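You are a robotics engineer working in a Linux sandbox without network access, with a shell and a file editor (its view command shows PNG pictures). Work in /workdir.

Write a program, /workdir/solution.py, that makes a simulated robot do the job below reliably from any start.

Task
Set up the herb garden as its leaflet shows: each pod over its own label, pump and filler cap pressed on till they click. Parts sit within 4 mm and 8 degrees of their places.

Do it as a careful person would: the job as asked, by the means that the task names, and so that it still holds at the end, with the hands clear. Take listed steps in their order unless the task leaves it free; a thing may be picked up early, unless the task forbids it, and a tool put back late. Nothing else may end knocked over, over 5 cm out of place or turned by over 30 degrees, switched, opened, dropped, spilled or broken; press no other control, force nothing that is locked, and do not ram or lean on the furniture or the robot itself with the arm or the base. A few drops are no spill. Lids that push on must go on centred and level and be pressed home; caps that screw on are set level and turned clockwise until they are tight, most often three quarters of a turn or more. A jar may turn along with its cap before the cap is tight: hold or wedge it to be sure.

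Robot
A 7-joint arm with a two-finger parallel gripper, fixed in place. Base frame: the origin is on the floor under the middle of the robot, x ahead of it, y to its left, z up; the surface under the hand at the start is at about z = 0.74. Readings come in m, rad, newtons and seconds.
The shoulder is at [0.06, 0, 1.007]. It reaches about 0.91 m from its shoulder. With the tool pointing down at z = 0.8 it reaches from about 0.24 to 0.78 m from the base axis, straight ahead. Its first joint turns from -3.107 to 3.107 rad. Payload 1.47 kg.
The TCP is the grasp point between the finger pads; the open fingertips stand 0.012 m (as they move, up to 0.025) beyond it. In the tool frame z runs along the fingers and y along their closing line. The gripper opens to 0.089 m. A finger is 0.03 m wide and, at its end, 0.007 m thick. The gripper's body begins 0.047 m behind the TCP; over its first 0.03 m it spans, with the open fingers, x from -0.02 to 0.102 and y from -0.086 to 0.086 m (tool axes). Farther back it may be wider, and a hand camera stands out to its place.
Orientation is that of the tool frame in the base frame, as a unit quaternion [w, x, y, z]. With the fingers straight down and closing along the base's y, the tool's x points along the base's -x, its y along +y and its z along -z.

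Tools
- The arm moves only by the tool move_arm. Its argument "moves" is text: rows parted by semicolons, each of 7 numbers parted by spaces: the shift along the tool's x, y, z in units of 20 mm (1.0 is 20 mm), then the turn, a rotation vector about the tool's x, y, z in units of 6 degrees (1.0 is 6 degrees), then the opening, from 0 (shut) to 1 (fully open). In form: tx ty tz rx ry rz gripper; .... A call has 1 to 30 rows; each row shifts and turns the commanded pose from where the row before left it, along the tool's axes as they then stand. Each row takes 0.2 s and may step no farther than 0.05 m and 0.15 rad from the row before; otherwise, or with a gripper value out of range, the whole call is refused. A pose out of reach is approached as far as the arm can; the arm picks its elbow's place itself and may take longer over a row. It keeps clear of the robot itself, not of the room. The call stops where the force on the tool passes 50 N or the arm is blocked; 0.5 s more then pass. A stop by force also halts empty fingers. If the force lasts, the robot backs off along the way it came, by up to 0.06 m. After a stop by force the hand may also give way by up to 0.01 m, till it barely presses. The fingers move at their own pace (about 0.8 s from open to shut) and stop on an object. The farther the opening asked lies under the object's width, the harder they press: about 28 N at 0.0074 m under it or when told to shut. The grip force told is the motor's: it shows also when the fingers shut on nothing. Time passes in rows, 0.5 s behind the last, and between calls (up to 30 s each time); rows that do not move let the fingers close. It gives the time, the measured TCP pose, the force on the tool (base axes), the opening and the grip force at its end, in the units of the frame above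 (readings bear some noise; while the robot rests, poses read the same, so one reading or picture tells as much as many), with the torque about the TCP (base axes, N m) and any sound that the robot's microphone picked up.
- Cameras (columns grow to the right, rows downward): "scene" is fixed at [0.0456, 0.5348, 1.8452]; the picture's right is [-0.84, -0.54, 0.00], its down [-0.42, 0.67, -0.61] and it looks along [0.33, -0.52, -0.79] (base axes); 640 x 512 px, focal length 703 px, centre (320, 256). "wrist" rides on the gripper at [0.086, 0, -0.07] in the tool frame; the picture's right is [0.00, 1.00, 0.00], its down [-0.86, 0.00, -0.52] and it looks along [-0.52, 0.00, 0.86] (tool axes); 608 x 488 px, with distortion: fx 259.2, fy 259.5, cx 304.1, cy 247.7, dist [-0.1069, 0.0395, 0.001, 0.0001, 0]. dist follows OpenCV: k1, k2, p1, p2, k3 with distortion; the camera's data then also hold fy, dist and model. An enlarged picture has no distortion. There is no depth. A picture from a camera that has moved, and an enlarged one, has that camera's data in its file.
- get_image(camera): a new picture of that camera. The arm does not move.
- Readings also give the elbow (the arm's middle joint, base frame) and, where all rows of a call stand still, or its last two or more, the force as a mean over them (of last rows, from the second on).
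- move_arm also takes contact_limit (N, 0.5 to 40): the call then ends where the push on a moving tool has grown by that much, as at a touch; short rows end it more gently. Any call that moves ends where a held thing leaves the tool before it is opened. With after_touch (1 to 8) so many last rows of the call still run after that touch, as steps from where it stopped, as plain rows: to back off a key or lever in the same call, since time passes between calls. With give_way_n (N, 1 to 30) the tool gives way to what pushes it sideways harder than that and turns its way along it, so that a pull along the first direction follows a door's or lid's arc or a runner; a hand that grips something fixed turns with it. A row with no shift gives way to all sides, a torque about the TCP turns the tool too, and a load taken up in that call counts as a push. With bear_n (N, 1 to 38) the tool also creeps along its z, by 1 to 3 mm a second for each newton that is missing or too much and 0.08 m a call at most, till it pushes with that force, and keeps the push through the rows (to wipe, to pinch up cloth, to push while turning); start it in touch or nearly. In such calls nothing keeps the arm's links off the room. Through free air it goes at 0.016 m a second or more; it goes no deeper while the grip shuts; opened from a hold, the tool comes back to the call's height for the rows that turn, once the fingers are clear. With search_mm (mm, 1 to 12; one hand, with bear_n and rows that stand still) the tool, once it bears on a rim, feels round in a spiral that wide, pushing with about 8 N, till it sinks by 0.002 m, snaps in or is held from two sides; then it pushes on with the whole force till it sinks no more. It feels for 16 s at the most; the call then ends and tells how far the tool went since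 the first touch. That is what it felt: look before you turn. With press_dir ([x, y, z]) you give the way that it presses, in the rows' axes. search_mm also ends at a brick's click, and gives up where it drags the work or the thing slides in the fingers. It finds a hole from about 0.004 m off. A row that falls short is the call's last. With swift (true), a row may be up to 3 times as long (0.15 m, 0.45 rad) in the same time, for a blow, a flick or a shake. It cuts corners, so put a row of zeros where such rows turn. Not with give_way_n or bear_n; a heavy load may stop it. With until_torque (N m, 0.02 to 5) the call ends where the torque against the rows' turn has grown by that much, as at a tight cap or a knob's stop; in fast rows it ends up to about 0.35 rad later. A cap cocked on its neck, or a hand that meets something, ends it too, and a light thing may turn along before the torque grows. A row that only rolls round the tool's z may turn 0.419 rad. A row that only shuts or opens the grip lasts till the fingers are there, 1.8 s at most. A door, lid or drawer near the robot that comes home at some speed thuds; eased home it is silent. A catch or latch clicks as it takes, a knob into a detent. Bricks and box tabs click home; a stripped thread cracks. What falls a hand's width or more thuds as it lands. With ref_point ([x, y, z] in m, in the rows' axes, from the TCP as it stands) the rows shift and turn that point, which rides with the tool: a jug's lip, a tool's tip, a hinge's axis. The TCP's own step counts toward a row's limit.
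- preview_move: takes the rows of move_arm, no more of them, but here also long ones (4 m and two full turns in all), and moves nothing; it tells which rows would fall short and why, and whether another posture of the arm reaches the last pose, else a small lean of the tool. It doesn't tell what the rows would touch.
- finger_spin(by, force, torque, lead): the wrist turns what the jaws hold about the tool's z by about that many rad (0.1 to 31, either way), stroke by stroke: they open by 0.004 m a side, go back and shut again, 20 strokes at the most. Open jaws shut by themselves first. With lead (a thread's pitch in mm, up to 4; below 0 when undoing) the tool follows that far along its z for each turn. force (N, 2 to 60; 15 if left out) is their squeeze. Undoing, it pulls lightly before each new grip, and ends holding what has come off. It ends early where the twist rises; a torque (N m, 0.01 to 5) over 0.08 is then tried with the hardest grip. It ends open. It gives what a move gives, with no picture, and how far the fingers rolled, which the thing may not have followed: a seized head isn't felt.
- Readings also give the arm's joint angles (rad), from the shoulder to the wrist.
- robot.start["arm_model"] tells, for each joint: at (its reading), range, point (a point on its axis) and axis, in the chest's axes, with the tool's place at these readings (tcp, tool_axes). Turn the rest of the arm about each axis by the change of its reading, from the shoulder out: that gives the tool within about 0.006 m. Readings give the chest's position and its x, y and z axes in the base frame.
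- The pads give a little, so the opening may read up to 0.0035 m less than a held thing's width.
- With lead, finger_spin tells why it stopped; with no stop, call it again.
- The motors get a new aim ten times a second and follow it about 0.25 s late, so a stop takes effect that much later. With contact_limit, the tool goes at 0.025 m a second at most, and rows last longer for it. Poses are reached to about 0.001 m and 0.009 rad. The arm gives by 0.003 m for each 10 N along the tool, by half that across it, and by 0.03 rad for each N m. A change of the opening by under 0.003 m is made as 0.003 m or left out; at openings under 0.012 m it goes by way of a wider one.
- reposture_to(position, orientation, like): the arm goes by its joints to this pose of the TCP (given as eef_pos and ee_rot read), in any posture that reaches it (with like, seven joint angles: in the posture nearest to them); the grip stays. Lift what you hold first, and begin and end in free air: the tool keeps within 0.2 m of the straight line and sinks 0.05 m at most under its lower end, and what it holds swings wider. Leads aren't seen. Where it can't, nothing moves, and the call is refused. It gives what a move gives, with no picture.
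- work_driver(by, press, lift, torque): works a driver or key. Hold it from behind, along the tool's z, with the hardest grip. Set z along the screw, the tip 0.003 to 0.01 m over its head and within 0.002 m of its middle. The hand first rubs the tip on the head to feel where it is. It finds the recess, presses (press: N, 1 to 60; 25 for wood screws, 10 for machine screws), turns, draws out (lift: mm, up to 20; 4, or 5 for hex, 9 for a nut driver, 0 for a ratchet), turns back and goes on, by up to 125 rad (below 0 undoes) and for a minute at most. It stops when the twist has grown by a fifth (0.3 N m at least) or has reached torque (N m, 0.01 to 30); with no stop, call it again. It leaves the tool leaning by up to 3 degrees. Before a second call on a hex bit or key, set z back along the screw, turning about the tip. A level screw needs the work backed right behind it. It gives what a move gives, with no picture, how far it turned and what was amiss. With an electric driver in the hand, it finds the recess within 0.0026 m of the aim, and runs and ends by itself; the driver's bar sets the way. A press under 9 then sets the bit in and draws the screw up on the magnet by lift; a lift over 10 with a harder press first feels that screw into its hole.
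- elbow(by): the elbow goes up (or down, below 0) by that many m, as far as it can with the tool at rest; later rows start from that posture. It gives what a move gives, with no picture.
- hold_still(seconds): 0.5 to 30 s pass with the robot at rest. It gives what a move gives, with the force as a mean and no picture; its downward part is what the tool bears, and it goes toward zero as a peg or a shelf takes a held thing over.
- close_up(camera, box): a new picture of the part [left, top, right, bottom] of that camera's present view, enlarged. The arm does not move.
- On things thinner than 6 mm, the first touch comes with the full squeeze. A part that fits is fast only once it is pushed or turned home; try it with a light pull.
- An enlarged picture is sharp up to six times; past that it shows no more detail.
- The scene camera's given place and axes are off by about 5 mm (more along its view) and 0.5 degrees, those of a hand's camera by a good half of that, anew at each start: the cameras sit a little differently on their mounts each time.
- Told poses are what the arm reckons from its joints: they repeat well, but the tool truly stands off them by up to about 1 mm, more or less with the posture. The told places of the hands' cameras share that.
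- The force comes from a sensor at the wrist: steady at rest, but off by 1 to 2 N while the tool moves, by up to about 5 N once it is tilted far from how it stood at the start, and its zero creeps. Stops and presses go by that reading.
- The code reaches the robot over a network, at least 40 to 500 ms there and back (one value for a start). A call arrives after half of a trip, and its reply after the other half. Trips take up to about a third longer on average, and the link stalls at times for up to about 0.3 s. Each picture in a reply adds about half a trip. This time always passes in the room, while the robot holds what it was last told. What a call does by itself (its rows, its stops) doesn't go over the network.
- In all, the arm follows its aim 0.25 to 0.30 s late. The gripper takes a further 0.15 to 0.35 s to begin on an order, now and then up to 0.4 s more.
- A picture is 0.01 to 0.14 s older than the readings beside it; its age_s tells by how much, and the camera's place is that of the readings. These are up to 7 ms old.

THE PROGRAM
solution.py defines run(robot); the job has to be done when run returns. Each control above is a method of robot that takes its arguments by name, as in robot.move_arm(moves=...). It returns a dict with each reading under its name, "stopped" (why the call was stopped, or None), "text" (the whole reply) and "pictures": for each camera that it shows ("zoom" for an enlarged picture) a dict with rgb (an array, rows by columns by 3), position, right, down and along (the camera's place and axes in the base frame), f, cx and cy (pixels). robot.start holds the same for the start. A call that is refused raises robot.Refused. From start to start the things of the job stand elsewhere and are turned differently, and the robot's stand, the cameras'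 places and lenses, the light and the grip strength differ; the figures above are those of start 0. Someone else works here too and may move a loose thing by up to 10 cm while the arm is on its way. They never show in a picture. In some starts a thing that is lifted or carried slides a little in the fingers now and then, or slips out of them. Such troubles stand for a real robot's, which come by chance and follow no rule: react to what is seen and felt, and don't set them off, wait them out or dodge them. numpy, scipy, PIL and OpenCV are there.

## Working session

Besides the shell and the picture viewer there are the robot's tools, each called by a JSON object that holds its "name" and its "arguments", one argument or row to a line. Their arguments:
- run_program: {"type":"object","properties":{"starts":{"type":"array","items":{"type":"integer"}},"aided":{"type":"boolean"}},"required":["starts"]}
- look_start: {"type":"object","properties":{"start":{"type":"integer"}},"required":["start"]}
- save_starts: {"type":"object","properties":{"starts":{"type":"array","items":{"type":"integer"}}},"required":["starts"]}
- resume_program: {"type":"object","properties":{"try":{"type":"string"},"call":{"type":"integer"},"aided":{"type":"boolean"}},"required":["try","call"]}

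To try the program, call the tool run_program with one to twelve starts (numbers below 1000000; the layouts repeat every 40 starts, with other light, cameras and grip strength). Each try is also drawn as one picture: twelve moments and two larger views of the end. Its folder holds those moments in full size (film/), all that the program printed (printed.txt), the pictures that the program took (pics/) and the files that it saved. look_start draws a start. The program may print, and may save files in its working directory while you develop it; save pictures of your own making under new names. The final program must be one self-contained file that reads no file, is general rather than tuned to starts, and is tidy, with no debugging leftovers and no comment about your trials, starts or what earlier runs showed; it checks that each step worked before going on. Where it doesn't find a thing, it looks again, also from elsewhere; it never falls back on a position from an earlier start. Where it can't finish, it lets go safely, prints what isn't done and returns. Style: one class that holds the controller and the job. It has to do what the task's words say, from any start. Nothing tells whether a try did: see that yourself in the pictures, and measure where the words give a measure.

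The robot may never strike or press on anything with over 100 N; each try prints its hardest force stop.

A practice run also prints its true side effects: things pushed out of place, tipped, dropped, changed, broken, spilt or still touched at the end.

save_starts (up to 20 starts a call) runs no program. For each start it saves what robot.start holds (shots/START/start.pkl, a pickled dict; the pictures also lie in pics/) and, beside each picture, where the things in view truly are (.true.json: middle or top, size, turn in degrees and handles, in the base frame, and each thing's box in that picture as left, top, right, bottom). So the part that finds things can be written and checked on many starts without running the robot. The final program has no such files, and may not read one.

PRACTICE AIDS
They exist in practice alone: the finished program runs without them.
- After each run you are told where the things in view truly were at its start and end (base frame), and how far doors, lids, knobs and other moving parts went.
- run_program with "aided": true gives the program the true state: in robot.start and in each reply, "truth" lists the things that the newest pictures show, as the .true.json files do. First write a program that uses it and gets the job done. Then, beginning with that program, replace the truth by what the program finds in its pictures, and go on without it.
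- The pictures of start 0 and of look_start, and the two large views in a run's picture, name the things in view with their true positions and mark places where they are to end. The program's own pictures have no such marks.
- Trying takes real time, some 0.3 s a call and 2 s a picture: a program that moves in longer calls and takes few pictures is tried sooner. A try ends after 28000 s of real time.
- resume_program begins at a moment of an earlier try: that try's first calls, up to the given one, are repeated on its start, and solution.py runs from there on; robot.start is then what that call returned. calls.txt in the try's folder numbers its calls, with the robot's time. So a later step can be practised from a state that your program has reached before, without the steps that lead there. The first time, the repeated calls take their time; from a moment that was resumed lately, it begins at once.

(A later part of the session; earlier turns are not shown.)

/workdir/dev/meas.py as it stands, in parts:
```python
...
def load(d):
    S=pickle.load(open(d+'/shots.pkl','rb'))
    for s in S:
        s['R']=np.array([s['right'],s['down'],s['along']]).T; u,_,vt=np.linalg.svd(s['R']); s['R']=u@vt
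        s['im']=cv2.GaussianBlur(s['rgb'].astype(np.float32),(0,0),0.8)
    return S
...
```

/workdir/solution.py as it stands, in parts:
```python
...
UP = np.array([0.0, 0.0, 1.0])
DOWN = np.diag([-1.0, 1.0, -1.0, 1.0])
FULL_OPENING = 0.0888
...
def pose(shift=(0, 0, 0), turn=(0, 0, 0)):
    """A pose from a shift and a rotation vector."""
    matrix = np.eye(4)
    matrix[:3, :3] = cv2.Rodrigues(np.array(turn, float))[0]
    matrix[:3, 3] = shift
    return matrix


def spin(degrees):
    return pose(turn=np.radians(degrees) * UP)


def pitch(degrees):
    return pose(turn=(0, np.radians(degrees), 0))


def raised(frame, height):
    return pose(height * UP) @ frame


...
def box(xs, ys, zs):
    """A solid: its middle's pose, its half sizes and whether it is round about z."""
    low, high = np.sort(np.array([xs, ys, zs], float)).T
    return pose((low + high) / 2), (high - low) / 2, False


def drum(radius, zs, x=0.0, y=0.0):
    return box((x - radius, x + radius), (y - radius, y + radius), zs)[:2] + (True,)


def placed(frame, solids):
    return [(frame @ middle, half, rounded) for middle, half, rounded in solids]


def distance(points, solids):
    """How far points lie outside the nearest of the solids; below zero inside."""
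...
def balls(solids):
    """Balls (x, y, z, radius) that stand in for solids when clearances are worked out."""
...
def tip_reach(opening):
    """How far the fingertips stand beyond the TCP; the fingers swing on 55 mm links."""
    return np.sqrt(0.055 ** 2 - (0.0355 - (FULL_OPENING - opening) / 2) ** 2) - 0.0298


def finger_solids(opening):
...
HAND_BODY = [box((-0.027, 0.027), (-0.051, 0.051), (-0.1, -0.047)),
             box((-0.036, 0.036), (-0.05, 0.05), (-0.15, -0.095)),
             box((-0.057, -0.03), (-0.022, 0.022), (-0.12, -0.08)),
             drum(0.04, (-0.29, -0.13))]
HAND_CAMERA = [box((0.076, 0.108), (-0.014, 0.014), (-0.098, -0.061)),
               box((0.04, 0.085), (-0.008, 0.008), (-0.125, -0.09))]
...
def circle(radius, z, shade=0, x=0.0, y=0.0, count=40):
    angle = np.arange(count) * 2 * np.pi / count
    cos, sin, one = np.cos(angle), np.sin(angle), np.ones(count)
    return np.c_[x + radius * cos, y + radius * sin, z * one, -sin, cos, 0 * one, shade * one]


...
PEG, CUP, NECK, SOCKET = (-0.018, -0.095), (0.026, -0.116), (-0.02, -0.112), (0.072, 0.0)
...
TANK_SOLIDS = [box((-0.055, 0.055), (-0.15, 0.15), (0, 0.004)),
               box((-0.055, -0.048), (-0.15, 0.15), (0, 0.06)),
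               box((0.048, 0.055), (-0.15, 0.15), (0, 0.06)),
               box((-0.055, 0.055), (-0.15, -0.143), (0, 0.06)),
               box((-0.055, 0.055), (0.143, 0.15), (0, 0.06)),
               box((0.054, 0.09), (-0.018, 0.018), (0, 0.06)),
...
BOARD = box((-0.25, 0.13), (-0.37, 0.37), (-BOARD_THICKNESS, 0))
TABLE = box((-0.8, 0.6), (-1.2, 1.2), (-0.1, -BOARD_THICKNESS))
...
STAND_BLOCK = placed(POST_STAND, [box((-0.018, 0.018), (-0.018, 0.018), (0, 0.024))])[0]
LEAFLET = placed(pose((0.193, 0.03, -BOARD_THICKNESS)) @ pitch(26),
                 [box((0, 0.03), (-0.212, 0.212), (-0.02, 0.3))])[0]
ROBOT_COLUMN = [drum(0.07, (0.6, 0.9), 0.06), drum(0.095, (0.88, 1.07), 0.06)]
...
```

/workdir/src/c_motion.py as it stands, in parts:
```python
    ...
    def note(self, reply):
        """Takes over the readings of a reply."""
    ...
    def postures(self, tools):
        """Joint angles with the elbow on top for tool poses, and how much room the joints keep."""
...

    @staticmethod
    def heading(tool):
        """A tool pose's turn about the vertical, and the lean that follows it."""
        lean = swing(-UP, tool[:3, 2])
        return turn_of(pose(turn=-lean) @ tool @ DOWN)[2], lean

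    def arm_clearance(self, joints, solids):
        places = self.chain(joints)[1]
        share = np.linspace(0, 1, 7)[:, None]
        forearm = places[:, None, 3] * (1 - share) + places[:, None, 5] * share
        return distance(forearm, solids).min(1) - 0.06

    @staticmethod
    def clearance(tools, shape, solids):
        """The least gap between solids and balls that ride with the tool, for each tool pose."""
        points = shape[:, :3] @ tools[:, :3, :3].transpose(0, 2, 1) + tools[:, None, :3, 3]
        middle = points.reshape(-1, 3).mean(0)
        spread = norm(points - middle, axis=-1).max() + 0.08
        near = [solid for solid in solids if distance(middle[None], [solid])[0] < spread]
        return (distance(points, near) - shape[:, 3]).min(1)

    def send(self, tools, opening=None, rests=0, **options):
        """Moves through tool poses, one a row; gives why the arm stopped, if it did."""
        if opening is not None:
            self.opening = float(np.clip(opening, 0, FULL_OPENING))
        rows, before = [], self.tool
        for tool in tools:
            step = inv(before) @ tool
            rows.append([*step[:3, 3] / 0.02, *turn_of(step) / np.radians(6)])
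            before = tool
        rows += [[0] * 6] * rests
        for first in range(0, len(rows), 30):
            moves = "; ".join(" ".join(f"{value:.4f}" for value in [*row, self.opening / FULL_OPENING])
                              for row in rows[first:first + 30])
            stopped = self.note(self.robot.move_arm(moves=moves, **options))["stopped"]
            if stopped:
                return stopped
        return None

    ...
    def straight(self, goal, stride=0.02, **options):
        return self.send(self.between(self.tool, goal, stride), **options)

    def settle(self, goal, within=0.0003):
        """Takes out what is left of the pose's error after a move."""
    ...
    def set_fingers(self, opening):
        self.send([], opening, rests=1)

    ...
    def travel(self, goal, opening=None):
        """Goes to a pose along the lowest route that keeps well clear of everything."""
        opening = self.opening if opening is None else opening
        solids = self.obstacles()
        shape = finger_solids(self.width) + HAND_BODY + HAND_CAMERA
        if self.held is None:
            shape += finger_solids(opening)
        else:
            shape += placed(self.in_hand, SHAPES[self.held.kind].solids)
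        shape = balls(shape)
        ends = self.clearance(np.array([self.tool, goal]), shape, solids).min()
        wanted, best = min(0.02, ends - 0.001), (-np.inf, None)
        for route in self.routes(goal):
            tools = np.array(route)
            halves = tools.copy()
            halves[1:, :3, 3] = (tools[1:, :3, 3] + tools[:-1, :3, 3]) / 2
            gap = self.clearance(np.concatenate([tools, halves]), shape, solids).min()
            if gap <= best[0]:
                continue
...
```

```bash
cd /workdir; cat dev/meas.py; cat dev/sm.py; python3 - <<'E'
import pickle
d=pickle.load(open('runs/010_start1/survey.pkl','rb'))
print(d.keys()); 
for s in d['shots']: print(s['name'], s['rgb'].shape, s['f'], s['cx'], s['cy'], [k for k in s.keys()])
for t in d['truth']: print(t)
print(d['start'].keys())
print(d['start']['text'])
E
```

```text
"""offline measuring tools"""
import pickle, numpy as np, cv2
from scipy.spatial.transform import Rotation as Rot
from scipy.optimize import least_squares
from scipy.ndimage import map_coordinates
from PIL import Image, ImageDraw
def rv(w): return Rot.from_rotvec(w).as_matrix()
def load(d):
    S=pickle.load(open(d+'/shots.pkl','rb'))
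    for s in S:
        s['R']=np.array([s['right'],s['down'],s['along']]).T; u,_,vt=np.linalg.svd(s['R']); s['R']=u@vt
        s['im']=cv2.GaussianBlur(s['rgb'].astype(np.float32),(0,0),0.8)
    return S
def cam(s,c): return s['position']+s['R']@c[:3], s['R']@rv(c[3:])
def proj(s,c,P):
    p,R=cam(s,c); v=(np.asarray(P)-p)@R
    return v[...,:2]/v[...,2:]*s['f']+[s['cx']-.5,s['cy']-.5]
def back(s,c,uv,z):
    p,R=cam(s,c); d=R@np.array([(uv[0]+.5-s['cx'])/s['f'],(uv[1]+.5-s['cy'])/s['f'],1]); return p+d*(z-p[2])/d[2]
def seg(a,b,n=12,pol=0):
    a,b=np.array(a,float),np.array(b,float); t=(np.arange(n)+.5)/n*.9+.05
    return np.c_[a+(b-a)*t[:,None],np.tile((b-a)/np.linalg.norm(b-a),(n,1)),0*t+pol]
def rect(x0,x1,y0,y1,z,n=12,pol=0):
    c=[(x0,y0,z),(x1,y0,z),(x1,y1,z),(x0,y1,z)]
    return np.vstack([seg(c[i],c[(i+1)%4],n,pol) for i in range(4)])
def ring(x,y,z,r,n=36,pol=0):
    t=np.arange(n)*2*np.pi/n
    return np.c_[x+r*np.cos(t),y+r*np.sin(t),z+0*t,-np.sin(t),np.cos(t),0*t,0*t+pol]
def place(E,x,y,z,yaw):
    R=rv([0,0,yaw]); return np.c_[E[:,:3]@R.T+[x,y,z],E[:,3:6]@R.T,E[:,6]]
def search(s,c,E,rng,mn=2.5):
    E=np.nan_to_num(E,nan=1.); uv=proj(s,c,E[:,:3]); t=proj(s,c,E[:,:3]+1e-4*E[:,3:6])-uv; t/=np.linalg.norm(t,axis=1)[:,None]; n=np.c_[-t[:,1],t[:,0]]
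    k=np.arange(-rng-1,rng+1.01,.5); q=uv[:,None]+k[None,:,None]*n[:,None]
    v=sum(np.stack([map_coordinates(s['im'][...,ch],[q[...,1]+j*t[:,1:],q[...,0]+j*t[:,:1]],order=1,mode='nearest') for ch in range(3)],-1) for j in (-3,-1.5,0,1.5,3))/5
    dv=v[:,2:]-v[:,:-2]; g=np.linalg.norm(dv,axis=-1)*(dv[...,2]*E[:,6:7]<=0); k=k[1:-1]
    pk=(g[:,1:-1]>g[:,:-2])&(g[:,1:-1]>=g[:,2:]); sc=np.where(pk,g[:,1:-1]**.7*np.exp(-(k[1:-1]/rng)**2),0); i=sc.argmax(1)+1; r=np.arange(len(i))
    a,b,d=g[r,i-1],g[r,i],g[r,i+1]; off=k[i]+.25*(a-d)/np.minimum(a-2*b+d,-1e-6)
    h,w=s['im'].shape[:2]
    ok=(sc.max(1)>0)&(b>mn)&(uv[:,0]>3)&(uv[:,0]<w-3)&(uv[:,1]>3)&(uv[:,1]<h-3)
    return uv+off[:,None]*n,n,ok
def fit(views,model,x0,c,rngs=(12,8,5,3,3),cal=False,prior=None,sig=1.):
    names=list(x0); x=np.r_[[x0[k] for k in names],c if cal else []]
    def un(x): return dict(zip(names,x)),(x[-6:] if cal else c)
    for rg in rngs:
        P,cc=un(x); M=[search(s,cc,model(P,s,cam(s,cc)[0]),rg) for s in views]
        vis=[~np.isnan(model(P,s,cam(s,cc)[0])[:,0]) for s in views]
        def res(x):
            P,cc=un(x); o=[np.nan_to_num(((proj(s,cc,model(P,s,cam(s,cc)[0])[:,:3])-m[0])*m[1]).sum(1))[m[2]&v] for s,m,v in zip(views,M,vis)]
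            if cal: o.append(cc/np.r_[[.003]*3,[.005]*3])
            o.append(np.array([(P[k]-x0[k])/(prior or {}).get(k,.02) for k in names]))
            return np.concatenate(o)
        r=least_squares(res,x,loss='cauchy',f_scale=max(sig,rg/4),x_scale=1e-3); x=r.x
    P,cc=un(x); print('med res px',np.median(abs(r.fun)).round(2),len(r.fun),' '.join(f'{k}={v*1e3:.2f}' for k,v in P.items()), np.round(cc*1e3,2) if cal else '')
    return P,cc
def show(views,model,P,c,cols=3,sc=1.,out='/tmp/m.png'):
    w,h=int(608*sc),int(488*sc); M=Image.new('RGB',(w*min(cols,len(views)),h*((len(views)+cols-1)//cols)))
    for k,s in enumerate(views):
        im=Image.fromarray(s['rgb']).resize((int(s['rgb'].shape[1]*sc),int(s['rgb'].shape[0]*sc)),Image.LANCZOS); d=ImageDraw.Draw(im)
        for u,v in (proj(s,c,model(P,s,cam(s,c)[0])[:,:3])+.5)*sc:
            if np.isfinite(u): d.rectangle([u-.5,v-.5,u+.5,v+.5],fill=(255,0,255))
        M.paste(im,((k%cols)*w,(k//cols)*h))
    M.save(out)
def ortho(s,c,x0,x1,y0,y1,z,res):
    ys=np.arange(y0,y1,res); xs=np.arange(x0,x1,res); X,Y=np.meshgrid(xs,ys,indexing='ij')
    uv=proj(s,c,np.stack([X,Y,0*X+z],-1)).astype(np.float32); return cv2.remap(s['rgb'],uv[...,0],uv[...,1],cv2.INTER_CUBIC)
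def lathe(prof,C,rings=(),n=6,nr=48):
    """silhouette and ring samples of a solid of revolution at the origin; hidden ones are nan"""
    prof=np.array(prof,float); out=[]; rho=np.hypot(C[0],C[1]); th=np.arctan2(C[1],C[0])
    for (r0,z0),(r1,z1) in zip(prof[:-1],prof[1:]):
        if z1-z0<.003: out.append(np.full((2*n,7),np.nan)); continue
        k=(r1-r0)/(z1-z0); cs=(r0+k*(C[2]-z0))/rho
        for sg in(1,-1):
            a=th+sg*np.arccos(np.clip(cs,-1,1)); e=seg([r0*np.cos(a),r0*np.sin(a),z0],[r1*np.cos(a),r1*np.sin(a),z1],n)
            out.append(e*(np.nan if abs(cs)>=1 else 1))
    for r,z in rings: out.append(ring(0,0,z,r,nr))
    E=np.vstack(out); d=C-E[:,:3]; d/=np.linalg.norm(d,axis=1)[:,None]
    Q=E[:,None,:3]+d[:,None]*np.geomspace(.0005,.09,60)[None,:,None]
    hid=(np.hypot(Q[...,0],Q[...,1])<np.interp(Q[...,2],prof[:,1]+np.arange(len(prof))*1e-7,prof[:,0],left=0,right=0)-.0002).any(1)
    E[hid]=np.nan; return E
def sor(prof,rings,x,y,z,C): return place(lathe(prof,C-[x,y,z],rings),x,y,z,0)
import sys,pickle,numpy as np
from PIL import Image, ImageDraw
S=pickle.load(open(sys.argv[1],'rb')); S=S['shots'] if isinstance(S,dict) else S; cols=int(sys.argv[2]); sc=float(sys.argv[3]); names=sys.argv[4:]
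sel=[(i,s) for n in names for i,s in enumerate(S) if s['name']==n or str(i)==n] if names else list(enumerate(S))
w,h=int(608*sc),int(488*sc)
M=Image.new('RGB',(w*cols,h*((len(sel)+cols-1)//cols)))
for k,(i,s) in enumerate(sel):
    im=Image.fromarray(s['rgb']).resize((w,h),Image.LANCZOS); ImageDraw.Draw(im).text((2,2),f"{i} {s['name']} {s['f']:.0f}",fill=(255,0,255)); M.paste(im,((k%cols)*w,(k//cols)*h))
M.save('/tmp/m.png')
dict_keys(['shots', 'truth', 'tank', 'log', 'start'])
scene (512, 640, 3) 632.4 320.0 256.0 ['position', 'right', 'down', 'along', 'f', 'cx', 'cy', 'age_s', 'rgb', 'name', 'tool', 'w']
0 (486, 608, 3) 416.9 304.2 371.3 ['position', 'right', 'down', 'along', 'f', 'cx', 'cy', 'age_s', 'rgb', 'name', 'tool', 'w']
1 (486, 608, 3) 416.9 304.2 371.3 ['position', 'right', 'down', 'along', 'f', 'cx', 'cy', 'age_s', 'rgb', 'name', 'tool', 'w']
1f (486, 608, 3) 531.4 304.1 145.7 ['position', 'right', 'down', 'along', 'f', 'cx', 'cy', 'age_s', 'rgb', 'name', 'tool', 'w']
2 (486, 608, 3) 416.9 304.2 371.3 ['position', 'right', 'down', 'along', 'f', 'cx', 'cy', 'age_s', 'rgb', 'name', 'tool', 'w']
3 (486, 608, 3) 416.9 304.2 371.3 ['position', 'right', 'down', 'along', 'f', 'cx', 'cy', 'age_s', 'rgb', 'name', 'tool', 'w']
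4 (486, 608, 3) 416.9 304.2 371.3 ['position', 'right', 'down', 'along', 'f', 'cx', 'cy', 'age_s', 'rgb', 'name', 'tool', 'w']
4f (486, 608, 3) 531.4 304.1 145.7 ['position', 'right', 'down', 'along', 'f', 'cx', 'cy', 'age_s', 'rgb', 'name', 'tool', 'w']
5 (486, 608, 3) 416.9 304.2 371.3 ['position', 'right', 'down', 'along', 'f', 'cx', 'cy', 'age_s', 'rgb', 'name', 'tool', 'w']
{'name': 'level float', 'centre': [0.366, -0.516, 0.787], 'size': [0.02, 0.02, 0.078], 'yaw': 25.0, 'tilt': 0, 'foot_top_z': [0.748, 0.826]}
{'name': 'planter deck', 'centre': [0.317, -0.154, 0.761], 'size': [0.291, 0.101, 0.026], 'yaw': 89.0, 'tilt': 0, 'foot_top_z': [0.748, 0.774]}
{'name': 'grow basket', 'centre': [0.214, 0.165, 0.773], 'size': [0.052, 0.052, 0.05], 'yaw': -71.0, 'tilt': 0, 'foot_top_z': [0.748, 0.798]}
{'name': 'basil pod', 'centre': [0.528, 0.098, 0.775], 'size': [0.03, 0.03, 0.055], 'yaw': -90.0, 'tilt': 0, 'foot_top_z': [0.748, 0.803]}
{'name': 'sprouting dome', 'centre': [0.213, 0.016, 0.764], 'size': [0.048, 0.048, 0.031], 'yaw': 155.0, 'tilt': 0, 'foot_top_z': [0.748, 0.779]}
{'name': 'grow basket', 'centre': [0.632, 0.188, 0.761], 'size': [0.052, 0.052, 0.05], 'yaw': 78.0, 'tilt': 75, 'foot_top_z': [0.719, 0.803]}
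{'name': 'sage pod', 'centre': [0.439, 0.017, 0.775], 'size': [0.03, 0.03, 0.055], 'yaw': 40.0, 'tilt': 0, 'foot_top_z': [0.748, 0.803]}
{'name': 'sprouting dome', 'centre': [0.34, 0.045, 0.764], 'size': [0.048, 0.048, 0.031], 'yaw': -77.0, 'tilt': 0, 'foot_top_z': [0.748, 0.779]}
{'name': 'grow basket', 'centre': [0.47, 0.13, 0.773], 'size': [0.052, 0.052, 0.05], 'yaw': -90.0, 'tilt': 0, 'foot_top_z': [0.748, 0.798]}
{'name': 'dill pod', 'centre': [0.577, 0.022, 0.775], 'size': [0.03, 0.03, 0.055], 'yaw': -79.0, 'tilt': 0, 'foot_top_z': [0.748, 0.803]}
{'name': 'sprouting dome', 'centre': [0.35, 0.138, 0.764], 'size': [0.048, 0.048, 0.031], 'yaw': 95.0, 'tilt': 0, 'foot_top_z': [0.748, 0.779]}
{'name': 'lamp post', 'centre': [0.358, -0.37, 0.843], 'size': [0.018, 0.018, 0.19], 'yaw': -90.0, 'tilt': 0, 'foot_top_z': [0.748, 0.938]}
{'name': 'grow lamp', 'centre': [0.511, -0.479, 0.762], 'size': [0.22, 0.108, 0.028], 'yaw': -48.0, 'tilt': 0, 'foot_top_z': [0.748, 0.776]}
{'name': 'water pump', 'centre': [0.228, -0.361, 0.766], 'size': [0.03, 0.03, 0.036], 'yaw': 24.0, 'tilt': 0, 'foot_top_z': [0.748, 0.784]}
{'name': 'filler cap', 'centre': [0.297, -0.398, 0.756], 'size': [0.032, 0.032, 0.016], 'yaw': -136.0, 'tilt': 0, 'foot_top_z': [0.748, 0.764]}
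{'name': 'planter tank', 'centre': [0.475, -0.17, 0.778], 'size': [0.3, 0.145, 0.06], 'yaw': -90.0, 'tilt': 0, 'foot_top_z': [0.748, 0.808]}
dict_keys(['stopped', 'text', 'time_s', 'eef_pos', 'ee_rot', 'wrist_force', 'wrist_torque', 'width', 'gripper_force', 'joint angles', 'elbow', 'chest position', 'chest axes', 'truth', 'pictures', 'arm_model'])
time_s: 0.0
eef_pos: [0.3762, -0.1097, 1.0869]
ee_rot: [0.0, 0.0, 1.0, 0.0]
wrist_force: [0.0, 0.0, 0.0]
wrist_torque: [0.0, 0.0, 0.0]
width: 0.0888
gripper_force: 0.0
joint angles: [-1.478, -0.773, 0.744, 2.121, 0.494, 1.635, 2.281]
elbow: [0.0788, 0.1801, 1.2441]
chest position: [0.0001, 0.0, 1.0069]
chest axes: [[1.0, 0.0, 0.0], [0.0, 1.0, 0.0], [0.0, 0.0, 1.0]]
```

```bash
cd /workdir; python3 dev/sm.py runs/010_start1/survey.pkl 3 0.7 && python3 -c "
from PIL import Image; print(Image.open('/tmp/m.png').size)"
```

```text
(1275, 1023)
```

View /tmp/m.png

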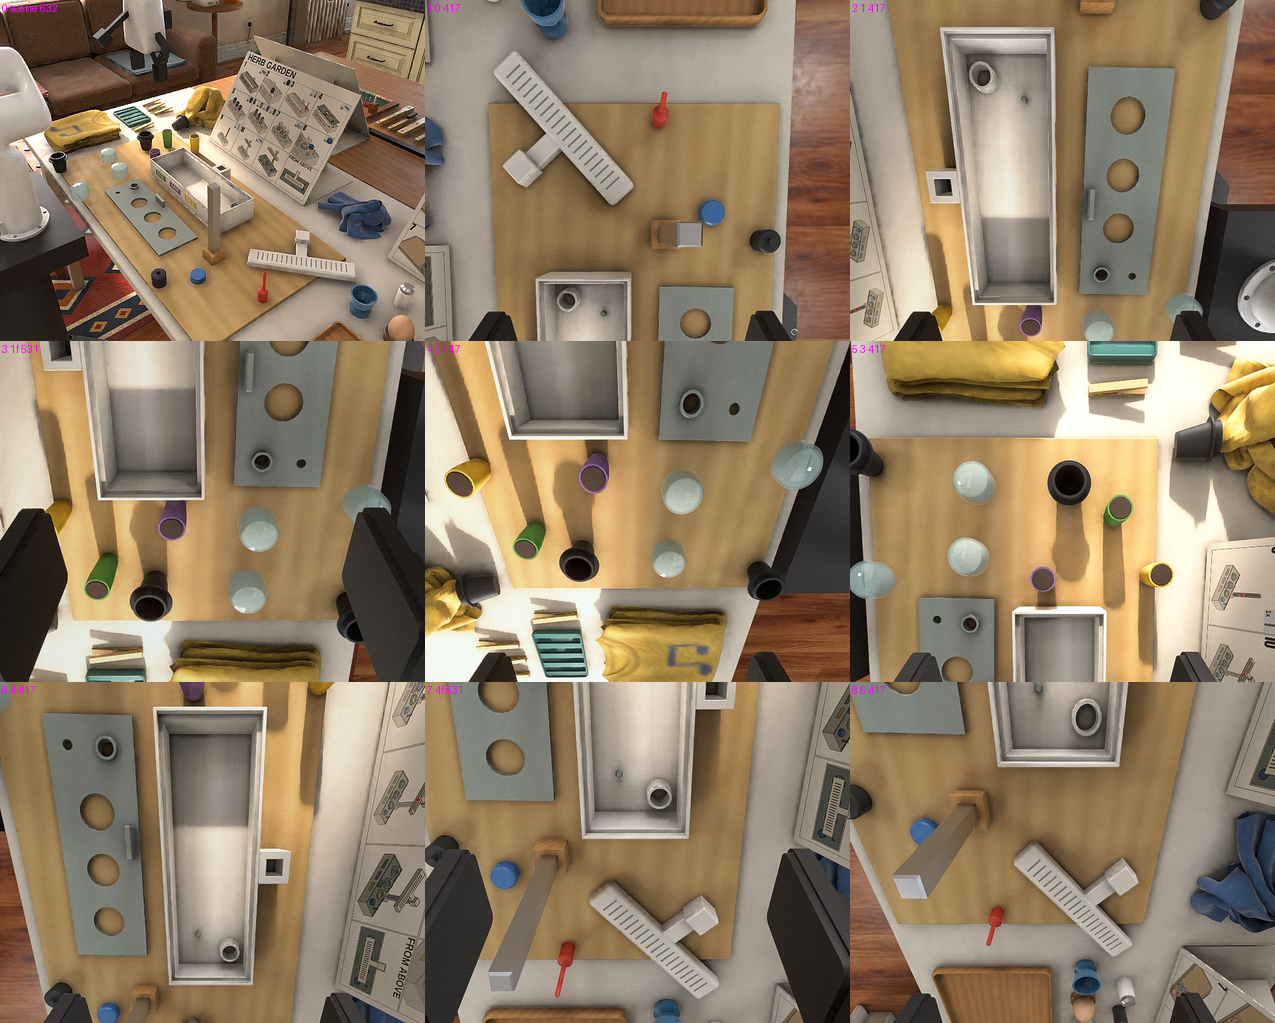

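```bash
cd /workdir; cat > dev/build.sh <<'E'
#!/bin/bash
# usage: dev/build.sh [hook]  -> solution.py
cd /workdir
cat src/a_head.py src/b_parts.py src/b_class.py src/c_motion.py src/d_vision.py src/e_plan.py src/f_job.py > solution.py
if [ -n "$1" ]; then cat dev/hook_$1.py >> solution.py; fi
python3 -m py_compile solution.py && wc -l solution.py
E
chmod +x dev/build.sh
python3 - <<'E'
import pickle,glob
for f in sorted(glob.glob('runs/01[01]*/survey.pkl')+['runs/009_start13/survey.pkl'],key=lambda s:int(s.split('start')[1].split('/')[0])):
    d=pickle.load(open(f,'rb'))
    for t in d['truth']:
        if t['tilt']>1: print(f[5:16],t['name'],[round(a-b,3) for a,b in zip(t['centre'],d['tank'][:3,3])],t['tilt'],t['yaw'])
print(d['start']['arm_model']['range'])
E
```

```text
010_start0/ sprouting dome [np.float64(0.141), np.float64(0.068), np.float64(0.013)] 15 -101.0
010_start0/ sprouting dome [np.float64(0.145), np.float64(0.271), np.float64(0.013)] 13 62.0
010_start1/ grow basket [np.float64(0.174), np.float64(0.358), np.float64(0.013)] 75 78.0
010_start2/ filler cap [np.float64(-0.196), np.float64(-0.376), np.float64(0.006)] 26 -69.0
010_start3/ level float [np.float64(-0.153), np.float64(-0.421), np.float64(0.001)] 90 -179.0
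010_start3/ sage pod [np.float64(0.167), np.float64(0.28), np.float64(0.006)] 86 89.0
010_start3/ dill pod [np.float64(0.161), np.float64(0.039), np.float64(0.018)] 49 -72.0
010_start4/ dill pod [np.float64(0.166), np.float64(0.331), np.float64(0.006)] 86 -93.0
010_start5/ basil pod [np.float64(0.164), np.float64(0.178), np.float64(0.016)] 57 72.0
010_start5/ sage pod [np.float64(0.157), np.float64(-0.019), np.float64(0.008)] 81 92.0
010_start5/ grow basket [np.float64(0.169), np.float64(0.253), np.float64(0.013)] 75 85.0
010_start6/ sprouting dome [np.float64(0.141), np.float64(0.138), np.float64(0.013)] 15 169.0
010_start7/ basil pod [np.float64(0.171), np.float64(0.369), np.float64(0.006)] 86 97.0
010_start7/ sage pod [np.float64(0.182), np.float64(0.288), np.float64(0.006)] 86 -116.0
010_start9/ sage pod [np.float64(0.155), np.float64(-0.046), np.float64(0.011)] 71 -96.0
010_start9/ filler cap [np.float64(-0.221), np.float64(-0.382), np.float64(0.005)] 19 44.0
011_start10 sprouting dome [np.float64(0.138), np.float64(0.265), np.float64(0.014)] 17 122.0
011_start11 basil pod [np.float64(0.164), np.float64(0.126), np.float64(0.006)] 86 -90.0
011_start11 sprouting dome [np.float64(0.143), np.float64(0.247), np.float64(0.013)] 14 167.0
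011_start12 filler cap [np.float64(0.055), np.float64(-0.377), np.float64(0.006)] 23 80.0
009_start13 level float [np.float64(-0.241), np.float64(-0.423), np.float64(0.001)] 90 0.0
009_start13 sage pod [np.float64(0.156), np.float64(0.217), np.float64(0.01)] 76 -42.0
009_start13 sprouting dome [np.float64(0.138), np.float64(0.317), np.float64(0.014)] 16 -31.0
011_start16 sprouting dome [np.float64(0.14), np.float64(0.361), np.float64(0.012)] 12 -31.0
011_start16 filler cap [np.float64(-0.093), np.float64(-0.375), np.float64(0.006)] 27 -89.0
011_start18 filler cap [np.float64(0.0), np.float64(-0.377), np.float64(0.006)] 24 -73.0
[[-3.05433, 3.05433], [-2.02458, 2.05949], [-3.05433, 3.05433], [-0.05236, 3.15905], [-3.05433, 3.05433], [-1.65806, 3.10669], [-3.05433, 3.05433]]
```

```bash
cd /workdir; cat > src/b_parts.py <<'E'
SURROUNDINGS = [box((0.19, 0.6), (-1, 1), (0, 0.1)), box((-0.3, 0.6), (0.4, 1), (0, 0.08)),
                box((-0.3, 0.6), (-1, -0.44), (0, 0.1))]


def grip(point, width, depth, lean=0, side=0.0, turn=0, cost=0.0):
    """A hold with a point of the part so deep between the pads and so far off their middle."""
    tool = (pose(point) @ spin(turn) @ pitch(lean) @ DOWN
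            @ pose((side, 0, depth - tip_reach(width))))
    return Record(tool=tool, width=width, cost=cost + abs(lean) / 40 + abs(side) / 0.05)


def leaning_grips(height, width, cost=0.0):
    return [grip((0, 0, height), width, depth, lean, side, cost=cost)
            for lean in (15, 30, 45, 60, 75, 90, 105, 120, -15, -30, -45, -60, -75, -90, -105, -120)
            for depth, side in ((0.008, 0), (0.007, 0.009), (0.007, -0.009))]


def turned(profile, rings, grips, **more):
    """A part that is round about its z, from radii and heights in millimetres."""
    profile, solids = np.array(profile) / 1000, []
    for (r0, z0), (r1, z1) in zip(profile, profile[1:]):
        cuts = np.linspace(0, 1, 2 + int(min(abs(r1 - r0), z1 - z0) / 0.0025))
        solids += [drum(r0 + (r1 - r0) * (a if r1 > r0 else b), (z0 + (z1 - z0) * a, z0 + (z1 - z0) * b))
                   for a, b in zip(cuts, cuts[1:]) if z1 > z0]
    edges = np.vstack([circle(radius / 1000, z / 1000) for radius, z in rings])
    return Record(profile=profile, solids=solids, edges=edges, turns=range(0, 360, 15),
                  grips=sorted(grips, key=lambda hold: hold.cost), **more)


POD = dict(profile=[(10.3, 0), (15, 30), (15, 55)], rings=[(10.3, 0), (15, 55), (12.9, 55)],
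           grips=[grip((0, 0, 0.049), 0.03, 0.006)] + leaning_grips(0.048, 0.03)
           + leaning_grips(0.036, 0.03, 1.0))
SHAPES = {
    "pump": turned([(15, 0), (15, 28), (4, 28), (4, 36)], [(15, 0), (14.5, 28), (4, 36)],
                   [grip((0, 0, 0.02), 0.03, 0.008)] + leaning_grips(0.02, 0.03)),
    "float": turned([(8.4, 0), (9.8, 3), (9.8, 26.5), (3, 31), (3, 78)], [(8.4, 0), (9.8, 26.5), (3, 78)],
                    [grip((0, 0, 0.07), 0.006, 0.007)] + leaning_grips(0.07, 0.006)
                    + leaning_grips(0.018, 0.0196, 1.0)),
    "basket": turned([(14.5, 0), (20, 38), (26, 38), (26, 40), (20, 40), (20, 50)],
                     [(14.5, 0), (26, 39), (20, 50), (17, 50)],
                     [grip((0, 0, 0.046), 0.04, 0.0045)] + leaning_grips(0.039, 0.052, 0.3)),
    "basil": turned(**POD), "sage": turned(**POD), "dill": turned(**POD),
    "dome": turned([(24, 0), (24, 22), (21, 29), (12, 31)], [(24, 0)],
                   [grip((0, 0, 0.015), 0.048, 0.007)] + leaning_grips(0.017, 0.048)),
    "cap": turned([(16, 0), (16, 14), (14, 16)], [(16, 0), (15, 15.5)],
                  [grip((0, 0, 0.01), 0.032, 0.006)] + leaning_grips(0.012, 0.032)),
    "deck": Record(profile=None, turns=[0],
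                   solids=[box((-0.0505, 0.0505), (-0.1455, 0.1455), (0, 0.006)),
                           box((-0.0435, -0.0365), (-0.03, 0.01), (0, 0.026)),
                           drum(0.012, (0, 0.014), *NECK)],
                   grips=[grip((-0.04, -0.01, 0.016), 0.007, 0.007, turn=turn) for turn in (90, 270)]),
    "post": Record(profile=None, turns=range(0, 360, 90),
                   solids=[box((-0.009, 0.009), (-0.009, 0.009), (0, 0.19))],
                   grips=[grip((0, 0, 0.175), 0.018, 0.015)]),
    "lamp": Record(profile=None, turns=[0],
                   solids=[box((-0.093, -0.053), (-0.11, 0.11), (0, 0.016)),
                           box((-0.053, -0.015), (-0.012, 0.012), (0, 0.016)),
                           box((-0.015, 0.015), (-0.015, 0.015), (0, 0.028))],
                   grips=[grip((-0.034, 0, 0.008), 0.024, 0.005, turn=turn) for turn in (0, 180)]),
}
E
cat > src/b_class.py <<'E'

Setback = RuntimeError


class HerbGarden:
    """The controller and the job."""

    def __init__(self, robot):
        self.robot = robot
        self.clicked = False
        self.opening = FULL_OPENING
        self.held = self.in_hand = self.tank = None
        self.parts = []
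        self.note(robot.start)
E
cat > src/d_vision.py <<'E'
E
cat > src/f_job.py <<'E'
E
cat > src/e_plan.py <<'E'

    # ---- Choosing grips ----

    def obstacles(self, but=None):
        solids = ROBOT_COLUMN + placed(self.tank, TANK_SOLIDS + [LEAFLET])
        solids += placed(self.bench, [BOARD, TABLE, STAND_BLOCK])
        for part in self.parts:
            if part is not but and part is not self.held and part.frame is not None:
                solids += placed(part.frame, SHAPES[part.kind].solids)
        return solids

    def costs(self, tools, width, play, solids):
        """How bad tool poses are for taking or leaving a part; endless where the hand cannot go."""
        body = balls(HAND_BODY + HAND_CAMERA)
        shape = np.vstack([balls(finger_solids(width) + finger_solids(width + 2 * play)), body])
        costs = np.full(len(tools), np.inf)
        free = np.flatnonzero(self.gaps(tools, shape, placed(self.bench, [TABLE])).min(1) > 0.001)
        if len(free):
            gaps = np.min([self.gaps(tools[free] @ pose(-back * UP), shape, solids)
                           for back in (0, 0.025, 0.05)], 0)
            free, gaps = free[gaps.min(1) > 0.001], gaps[gaps.min(1) > 0.001]
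        if len(free):
            joints, room = self.postures(tools[free])
            arm = self.arm_clearance(joints, solids[len(ROBOT_COLUMN):])
            beside = self.gaps(tools[free], body, placed(self.bench, SURROUNDINGS))
            costs[free] = (((1 - np.minimum(gaps / 0.012, 1)) ** 2).sum(1)
                           + np.clip(-beside / 0.02, 0, 3).sum(1) + 5 * np.maximum(0.35 - room, 0)
                           + (1 + tools[free, 2, 2]) + np.where((room > 0.03) & (arm > 0.01), 0, np.inf))
        return costs

    def way_to_leave(self, part, in_hand, width, seat, drops):
        """The cheapest tool pose for leaving a part at a seat, and the height it is let go at."""
        options = [(seat @ spin(turn) @ inv(in_hand), drop)
                   for turn in SHAPES[part.kind].turns for drop in drops]
        tools = np.array([raised(tool, drop) for tool, drop in options])
        costs = self.costs(tools, width, 0.003, self.obstacles(part))
        costs += np.array([drop / 0.015 for _, drop in options])
        best = costs.argmin()
        return Record(cost=costs[best], tool=options[best][0], drop=options[best][1])

    def ways_to_take(self, part):
        """The cheapest tool pose for each grip that can take a part where it is."""
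        shape = SHAPES[part.kind]
        for hold in shape.grips:
            tools = np.array([part.frame @ spin(turn) @ hold.tool for turn in shape.turns])
            costs = self.costs(tools, hold.width, 0.005, self.obstacles(part))
            yield Record(cost=hold.cost + costs.min(), tool=tools[costs.argmin()], hold=hold)

    def plan(self, part, seat, drops):
        """The cheapest way to take a part so that it can be left at a seat, if there is one."""
        best = Record(cost=np.inf)
        for way in self.ways_to_take(part):
            if way.hold.cost + 1 > best.cost:
                break
            if way.cost < best.cost:
                way.cost += self.way_to_leave(part, inv(way.hold.tool), way.hold.width, seat, drops).cost
                best = min(best, way, key=lambda option: option.cost)
        return best if best.cost < np.inf else None
E
python3 - <<'E'
import re
s=open('/workdir/src/c_motion.py').read()
old=s[s.index("    @staticmethod\n    def clearance"):s.index("    def send(")]
new='''    @staticmethod
    def gaps(tools, shape, solids):
        """The gap between balls that ride with the tool and each solid, for each tool pose."""
        points = shape[:, :3] @ tools[:, :3, :3].transpose(0, 2, 1) + tools[:, None, :3, 3]
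        hubs, reach = points.mean(1), norm(shape[:, :3] - shape[:, :3].mean(0), axis=1) + shape[:, 3]
        gaps = np.full((len(tools), len(solids)), 0.03)
        for column, solid in enumerate(solids):
            near = distance(hubs, [solid]) < reach.max() + 0.03
            gaps[near, column] = (distance(points[near], [solid]) - shape[:, 3]).min(1, initial=0.03)
        return gaps

'''
s=s.replace(old,new).replace("self.clearance(","self.gaps(")
open('/workdir/src/c_motion.py','w').write(s)
E
cat > dev/truth.py <<'E'

KIND={'level float':'float','planter deck':'deck','grow basket':'basket','basil pod':'basil','sage pod':'sage','dill pod':'dill','sprouting dome':'dome','lamp post':'post','grow lamp':'lamp','water pump':'pump','filler cap':'cap'}
def true_parts(truth):
    out=[]
    for t in truth:
        k=KIND.get(t['name'])
        if k is None: continue
        c=np.array(t['centre']); h=t['size'][2]
        F=pose(c)
        if k=='deck': F=F@spin(t['yaw']+90)
        if k=='post': F=F@spin(t['yaw']+90)
        if k=='lamp': F=F@spin(t['yaw']+90)@pose((.039,0,0))
        if t['tilt']>2: F=F@pitch(t['tilt'])
        F=F@pose((0,0,-h/2))
        if t['tilt']<=2: F[2,3]=t['foot_top_z'][0]
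        out.append(Record(kind=k,frame=F,tilt=t['tilt'],centre=c,seated=False))
    return out
E
cat > /tmp/t1.py <<'E'
import pickle,time,sys
exec(open('/workdir/solution.py').read()); exec(open('/workdir/dev/truth.py').read())
d=pickle.load(open('/workdir/runs/010_start%s/survey.pkl'%sys.argv[1],'rb'))
j=HerbGarden(Record(start=d['start'])); j.tank=j.bench=d['tank']; j.parts=true_parts(d['truth'])
seats={'pump':(*PEG,.004),'float':(*CUP,.004),'deck':(0,0,.054),'basket':(0,.095,.022),'basil':(0,.095,.03),'dome':(0,.095,.062),'cap':(*NECK,.06),'post':(*SOCKET,.004),'lamp':(*SOCKET,.18)}
for k,s in seats.items():
    p=[p for p in j.parts if p.kind==k][0]; t=time.time(); seat=j.tank@pose(s)
    w=j.plan(p,seat,[0,.005,.01,.02])
    print(k,w and (round(w.cost,2),w.hold.cost,np.round(j.heading(w.tool)[0]*57.3),np.round(j.heading(w.tool)[1]*57.3)),round(time.time()-t,2))
    if w:
        l=j.way_to_leave(p,inv(w.hold.tool),w.hold.width,seat,[0,.005,.01,.02]); print('    ',round(l.cost,2),l.drop,np.round(j.heading(l.tool)[0]*57.3))
    p.frame=seat
print(len(balls(HAND_BODY+HAND_CAMERA)),len(balls(finger_solids(.03))))
E
dev/build.sh && python3 /tmp/t1.py 2
```

```text
497 solution.py
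pump (np.float64(0.2), 0.0, np.float64(0.0), array([ 0., -0.,  0.])) 0.38
     0.2 0 180.0
float (np.float64(0.45), 0.375, np.float64(75.0), array([-14.,   4.,   0.])) 0.41
     0.04 0 105.0
deck (np.float64(0.71), 0.0, np.float64(104.0), array([ 0., -0.,  0.])) 0.06
     0.46 0.005 90.0
basket (np.float64(0.42), 0.0, np.float64(0.0), array([ 0., -0.,  0.])) 0.62
     0.42 0.005 30.0
basil (np.float64(0.58), 0.0, np.float64(45.0), array([ 0., -0.,  0.])) 0.71
     0.58 0.005 30.0
dome (np.float64(0.69), 0.0, np.float64(45.0), array([ 0., -0.,  0.])) 0.71
     0.58 0 -135.0
cap (np.float64(2.06), 0.5549999999999999, np.float64(-166.0), array([ 4., 11., -0.])) 5.13
     0.84 0.01 15.0
post (np.float64(0.0), 0.0, np.float64(0.0), array([ 0., -0.,  0.])) 0.1
     0.0 0 90.0
lamp (np.float64(0.59), 0.0, np.float64(-90.0), array([ 0., -0.,  0.])) 0.09
     0.02 0 180.0
75 164
```

```bash
cd /workdir; cat dev/truth.py > dev/hook_phys.py; cat >> dev/hook_phys.py <<'E'
def run(robot):
    import pickle
    j=HerbGarden(robot); shots=[]; L=open('log.txt','w')
    def log(*a): print(*a,file=L,flush=True)
    note=j.note
    def n2(r):
        note(r); j.last=r
        return r
    j.note=n2
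    post=[t for t in robot.start['truth'] if t['name']=='lamp post'][0]['centre']
    j.tank=j.bench=pose((post[0]+.1,post[1]+.2,.748)); j.parts=true_parts(robot.start['truth'])
    def snap(name,b=[164,140,444,364]):
        r=robot.close_up(camera='wrist',box=b); shots.append(dict(r['pictures']['zoom'],name=name,tool=j.tool.copy(),w=j.width,truth=r.get('truth'),in_hand=j.in_hand))
    def state(tag):
        P=inv(j.tank)@j.tool@j.in_hand
        log(tag,'part',np.round(P[:3,3]*1e3,1),'F',j.force,'w',j.width,'|',[l for l in j.last['text'].split('\n') if not l.split(':')[0] in('eef_pos','ee_rot','wrist_force','width','joint angles','elbow','chest position','chest axes')])
    steps=[('pump',(*PEG,.004),.035,30),('float',(*CUP,.004),.04,0),('deck',(0,0,.054),.04,0),('basket',(0,.095,.022),.05,0),('basil',(0,.095,.03),.055,0),('dome',(0,.095,.062),.035,0),('cap',(*NECK,.06),.02,30),('post',(*SOCKET,.004),.07,0),('lamp',(*SOCKET,.175),.035,0)]
    try:
      for k,s,lead,press in steps:
        p=[p for p in j.parts if p.kind==k and p.tilt<2][0]; seat=j.tank@pose(s)
        w=j.plan(p,seat,[0] if press else [0,.005,.01]); log('====',k,w.cost,w.hold.cost)
        j.travel(w.tool@pose((0,0,-.05)),w.hold.width+.01); snap(k+' pre')
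        log(j.straight(w.tool,contact_limit=6)); j.settle(w.tool)
        j.set_fingers(w.hold.width-.004); j.held=p; j.in_hand=inv(w.hold.tool); state('gripped'); log(j.last.keys())
        j.straight(raised(j.tool,.04),rests=1); state('lifted'); snap(k+' lift')
        l=j.way_to_leave(p,j.in_hand,w.hold.width,seat,[0] if press else [0,.005,.01]); log('drop',l.drop)
        hover=raised(l.tool,lead); j.travel(hover); j.settle(hover); state('hover'); snap(k+' hover')
        goal=raised(l.tool,l.drop if l.drop else -.006)
        st=j.straight(goal,stride=.004,contact_limit=4); state('down')
        if st:
            j.send([],rests=5,bear_n=press or 10,search_mm=5); state('search')
        if press:
            j.send([],rests=10,bear_n=38); state('press')
        snap(k+' down')
        j.set_fingers(w.hold.width+.006); p.frame=j.tool@j.in_hand; j.held=None
        j.straight(j.tool@pose((0,0,-.05)),rests=1); snap(k+' left')
        log([t for t in shots[-1]['truth'] if KIND.get(t['name'])==k or 'tank' in t['name']], j.tank[:3,3])
    finally:
        pickle.dump(shots,open('shots.pkl','wb'))
E
dev/build.sh phys; python3 - <<'E'
import pickle
for i in range(20):
    t=pickle.load(open(f'/workdir/shots/{i}/start.pkl','rb'))
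import json,glob
for i in (6,8,10,14,15,17,19):
    d=pickle.load(open(glob.glob(f'/workdir/runs/01[01]_start{i}/survey.pkl')[0],'rb')); print(i,len(d['truth']),[t['name'][-4:] for t in d['truth']],d['tank'][:2,3])
E
```

```text
553 solution.py
6 16 ['loat', 'deck', 'sket', ' pod', 'dome', 'sket', ' pod', 'dome', 'sket', ' pod', 'dome', 'post', 'lamp', 'pump', ' cap', 'hirt'] [ 0.558 -0.22 ]
8 16 ['loat', 'deck', 'sket', ' pod', 'dome', 'sket', ' pod', 'dome', 'sket', ' pod', 'dome', 'post', 'lamp', 'pump', ' cap', 'oard'] [ 0.458 -0.22 ]
10 16 ['loat', 'deck', 'sket', ' pod', 'dome', 'sket', ' pod', 'dome', 'sket', ' pod', 'dome', 'post', 'lamp', 'pump', ' cap', 'oard'] [ 0.558 -0.27 ]
14 16 ['loat', 'deck', 'sket', ' pod', 'dome', 'sket', ' pod', 'dome', 'sket', ' pod', 'dome', 'post', 'lamp', 'pump', ' cap', 'oard'] [ 0.558 -0.07 ]
15 16 ['loat', 'deck', 'sket', ' pod', 'dome', 'sket', ' pod', 'dome', 'sket', ' pod', 'dome', 'post', 'lamp', 'pump', ' cap', 'tank'] [ 0.458 -0.17 ]
17 16 ['loat', 'deck', 'sket', ' pod', 'dome', 'sket', ' pod', 'dome', 'sket', ' pod', 'dome', 'post', 'lamp', 'pump', ' cap', 'tank'] [ 0.558 -0.22 ]
19 16 ['loat', 'deck', 'sket', ' pod', 'dome', 'sket', ' pod', 'dome', 'sket', ' pod', 'dome', 'post', 'lamp', 'pump', ' cap', 'hirt'] [ 0.608 -0.22 ]
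```

{"name": "run_program", "arguments": {
  "starts": [15,17],
  "aided": true
}}

```text
start 15: the program crashed; ended at 263 s after 118 calls; force stops 0; side effects: none; picture: runs/012_start15/film.png
truly, at the start (base frame, m): level float middle [0.318, -0.53, 0.787], turned -33.0 degrees; planter deck middle [0.283, -0.17, 0.761], turned -90.0 degrees; grow basket middle [0.242, 0.151, 0.773], turned 145.0 degrees; basil pod middle [0.639, 0.1, 0.767], turned 62.0 degrees; sprouting dome middle [0.268, 0.065, 0.764], turned -90.0 degrees; grow basket middle [0.353, 0.15, 0.773], turned -90.0 degrees; sage pod middle [0.542, 0.011, 0.775], turned 160.0 degrees; sprouting dome middle [0.353, 0.065, 0.764], turned -90.0 degrees; grow basket middle [0.438, 0.15, 0.773], turned -90.0 degrees; dill pod middle [0.502, 0.151, 0.775], turned -161.0 degrees; sprouting dome middle [0.427, 0.076, 0.764], turned -74.0 degrees; lamp post middle [0.358, -0.37, 0.843], turned -90.0 degrees; grow lamp middle [0.504, -0.446, 0.762], turned -169.0 degrees; water pump middle [0.261, -0.347, 0.766], turned -176.0 degrees; filler cap middle [0.316, -0.402, 0.756], turned -101.0 degrees; planter tank middle [0.475, -0.17, 0.778], turned -90.0 degrees
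truly, at the end (base frame, m): level float middle [0.483, -0.287, 0.795], turned 77.0 degrees; planter deck middle [0.459, -0.17, 0.817], turned -90.0 degrees; grow basket middle [0.461, -0.074, 0.797], turned 10.0 degrees; basil pod middle [0.461, -0.074, 0.804], turned -14.0 degrees; sprouting dome middle [0.457, -0.074, 0.829], turned -78.0 degrees; grow basket middle [0.353, 0.15, 0.773], turned -90.0 degrees; sage pod middle [0.542, 0.011, 0.775], turned 160.0 degrees; sprouting dome middle [0.353, 0.065, 0.764], turned -90.0 degrees; grow basket middle [0.438, 0.15, 0.773], turned -90.0 degrees; dill pod middle [0.502, 0.151, 0.775], turned -161.0 degrees; sprouting dome middle [0.427, 0.076, 0.764], turned -74.0 degrees; lamp post middle [0.358, -0.37, 0.843], turned -90.0 degrees; grow lamp middle [0.504, -0.446, 0.762], turned -169.0 degrees; water pump middle [0.438, -0.265, 0.774], turned 105.0 degrees; filler cap middle [0.316, -0.402, 0.756], turned -101.0 degrees; planter tank middle [0.474, -0.17, 0.778], turned -91.0 degrees
Traceback (most recent call last):
  File "solution.py", line 535, in run
    w=j.plan(p,seat,[0] if press else [0,.005,.01]); log('====',k,w.cost,w.hold.cost)
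                                                                  ^^^^^^
AttributeError: 'NoneType' object has no attribute 'cost'

start 17: the program crashed; ended at 228 s after 122 calls; force stops 0; side effects: none; picture: runs/012_start17/film.png
truly, at the start (base frame, m): level float middle [0.398, -0.602, 0.779], turned 149.0 degrees; planter deck middle [0.383, -0.22, 0.761], turned -90.0 degrees; grow basket middle [0.326, 0.108, 0.773], turned -88.0 degrees; basil pod middle [0.683, -0.191, 0.775], turned -171.0 degrees; sprouting dome middle [0.337, 0.031, 0.764], turned 105.0 degrees; grow basket middle [0.454, 0.09, 0.773], turned 39.0 degrees; sage pod middle [0.557, 0.015, 0.775], turned 161.0 degrees; sprouting dome middle [0.653, -0.023, 0.764], turned 76.0 degrees; grow basket middle [0.538, 0.1, 0.773], turned -90.0 degrees; dill pod middle [0.482, -0.029, 0.775], turned -121.0 degrees; sprouting dome middle [0.715, 0.114, 0.756], turned 19.0 degrees; lamp post middle [0.458, -0.42, 0.843], turned -90.0 degrees; grow lamp middle [0.617, -0.535, 0.762], turned 10.0 degrees; water pump middle [0.42, -0.402, 0.766], turned 1.0 degrees; filler cap middle [0.331, -0.589, 0.756], turned -95.0 degrees; planter tank middle [0.575, -0.22, 0.778], turned -90.0 degrees
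truly, at the end (base frame, m): level float middle [0.582, -0.337, 0.795], turned -100.0 degrees; planter deck middle [0.558, -0.219, 0.817], turned -90.0 degrees; grow basket middle [0.559, -0.125, 0.797], turned 63.0 degrees; basil pod middle [0.558, -0.125, 0.803], turned -53.0 degrees; sprouting dome middle [0.556, -0.125, 0.828], turned -29.0 degrees; grow basket middle [0.454, 0.09, 0.773], turned 39.0 degrees; sage pod middle [0.557, 0.015, 0.775], turned 161.0 degrees; sprouting dome middle [0.653, -0.023, 0.764], turned 76.0 degrees; grow basket middle [0.538, 0.1, 0.773], turned -90.0 degrees; dill pod middle [0.482, -0.029, 0.775], turned -121.0 degrees; sprouting dome middle [0.715, 0.114, 0.756], turned 19.0 degrees; lamp post middle [0.458, -0.42, 0.843], turned -90.0 degrees; grow lamp middle [0.617, -0.535, 0.762], turned 10.0 degrees; water pump middle [0.538, -0.315, 0.774], turned 166.0 degrees; filler cap middle [0.331, -0.589, 0.756], turned -95.0 degrees; planter tank middle [0.574, -0.22, 0.778], turned -91.0 degrees
Traceback (most recent call last):
  File "solution.py", line 535, in run
    w=j.plan(p,seat,[0] if press else [0,.005,.01]); log('====',k,w.cost,w.hold.cost)
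                                                                  ^^^^^^
AttributeError: 'NoneType' object has no attribute 'cost'
```

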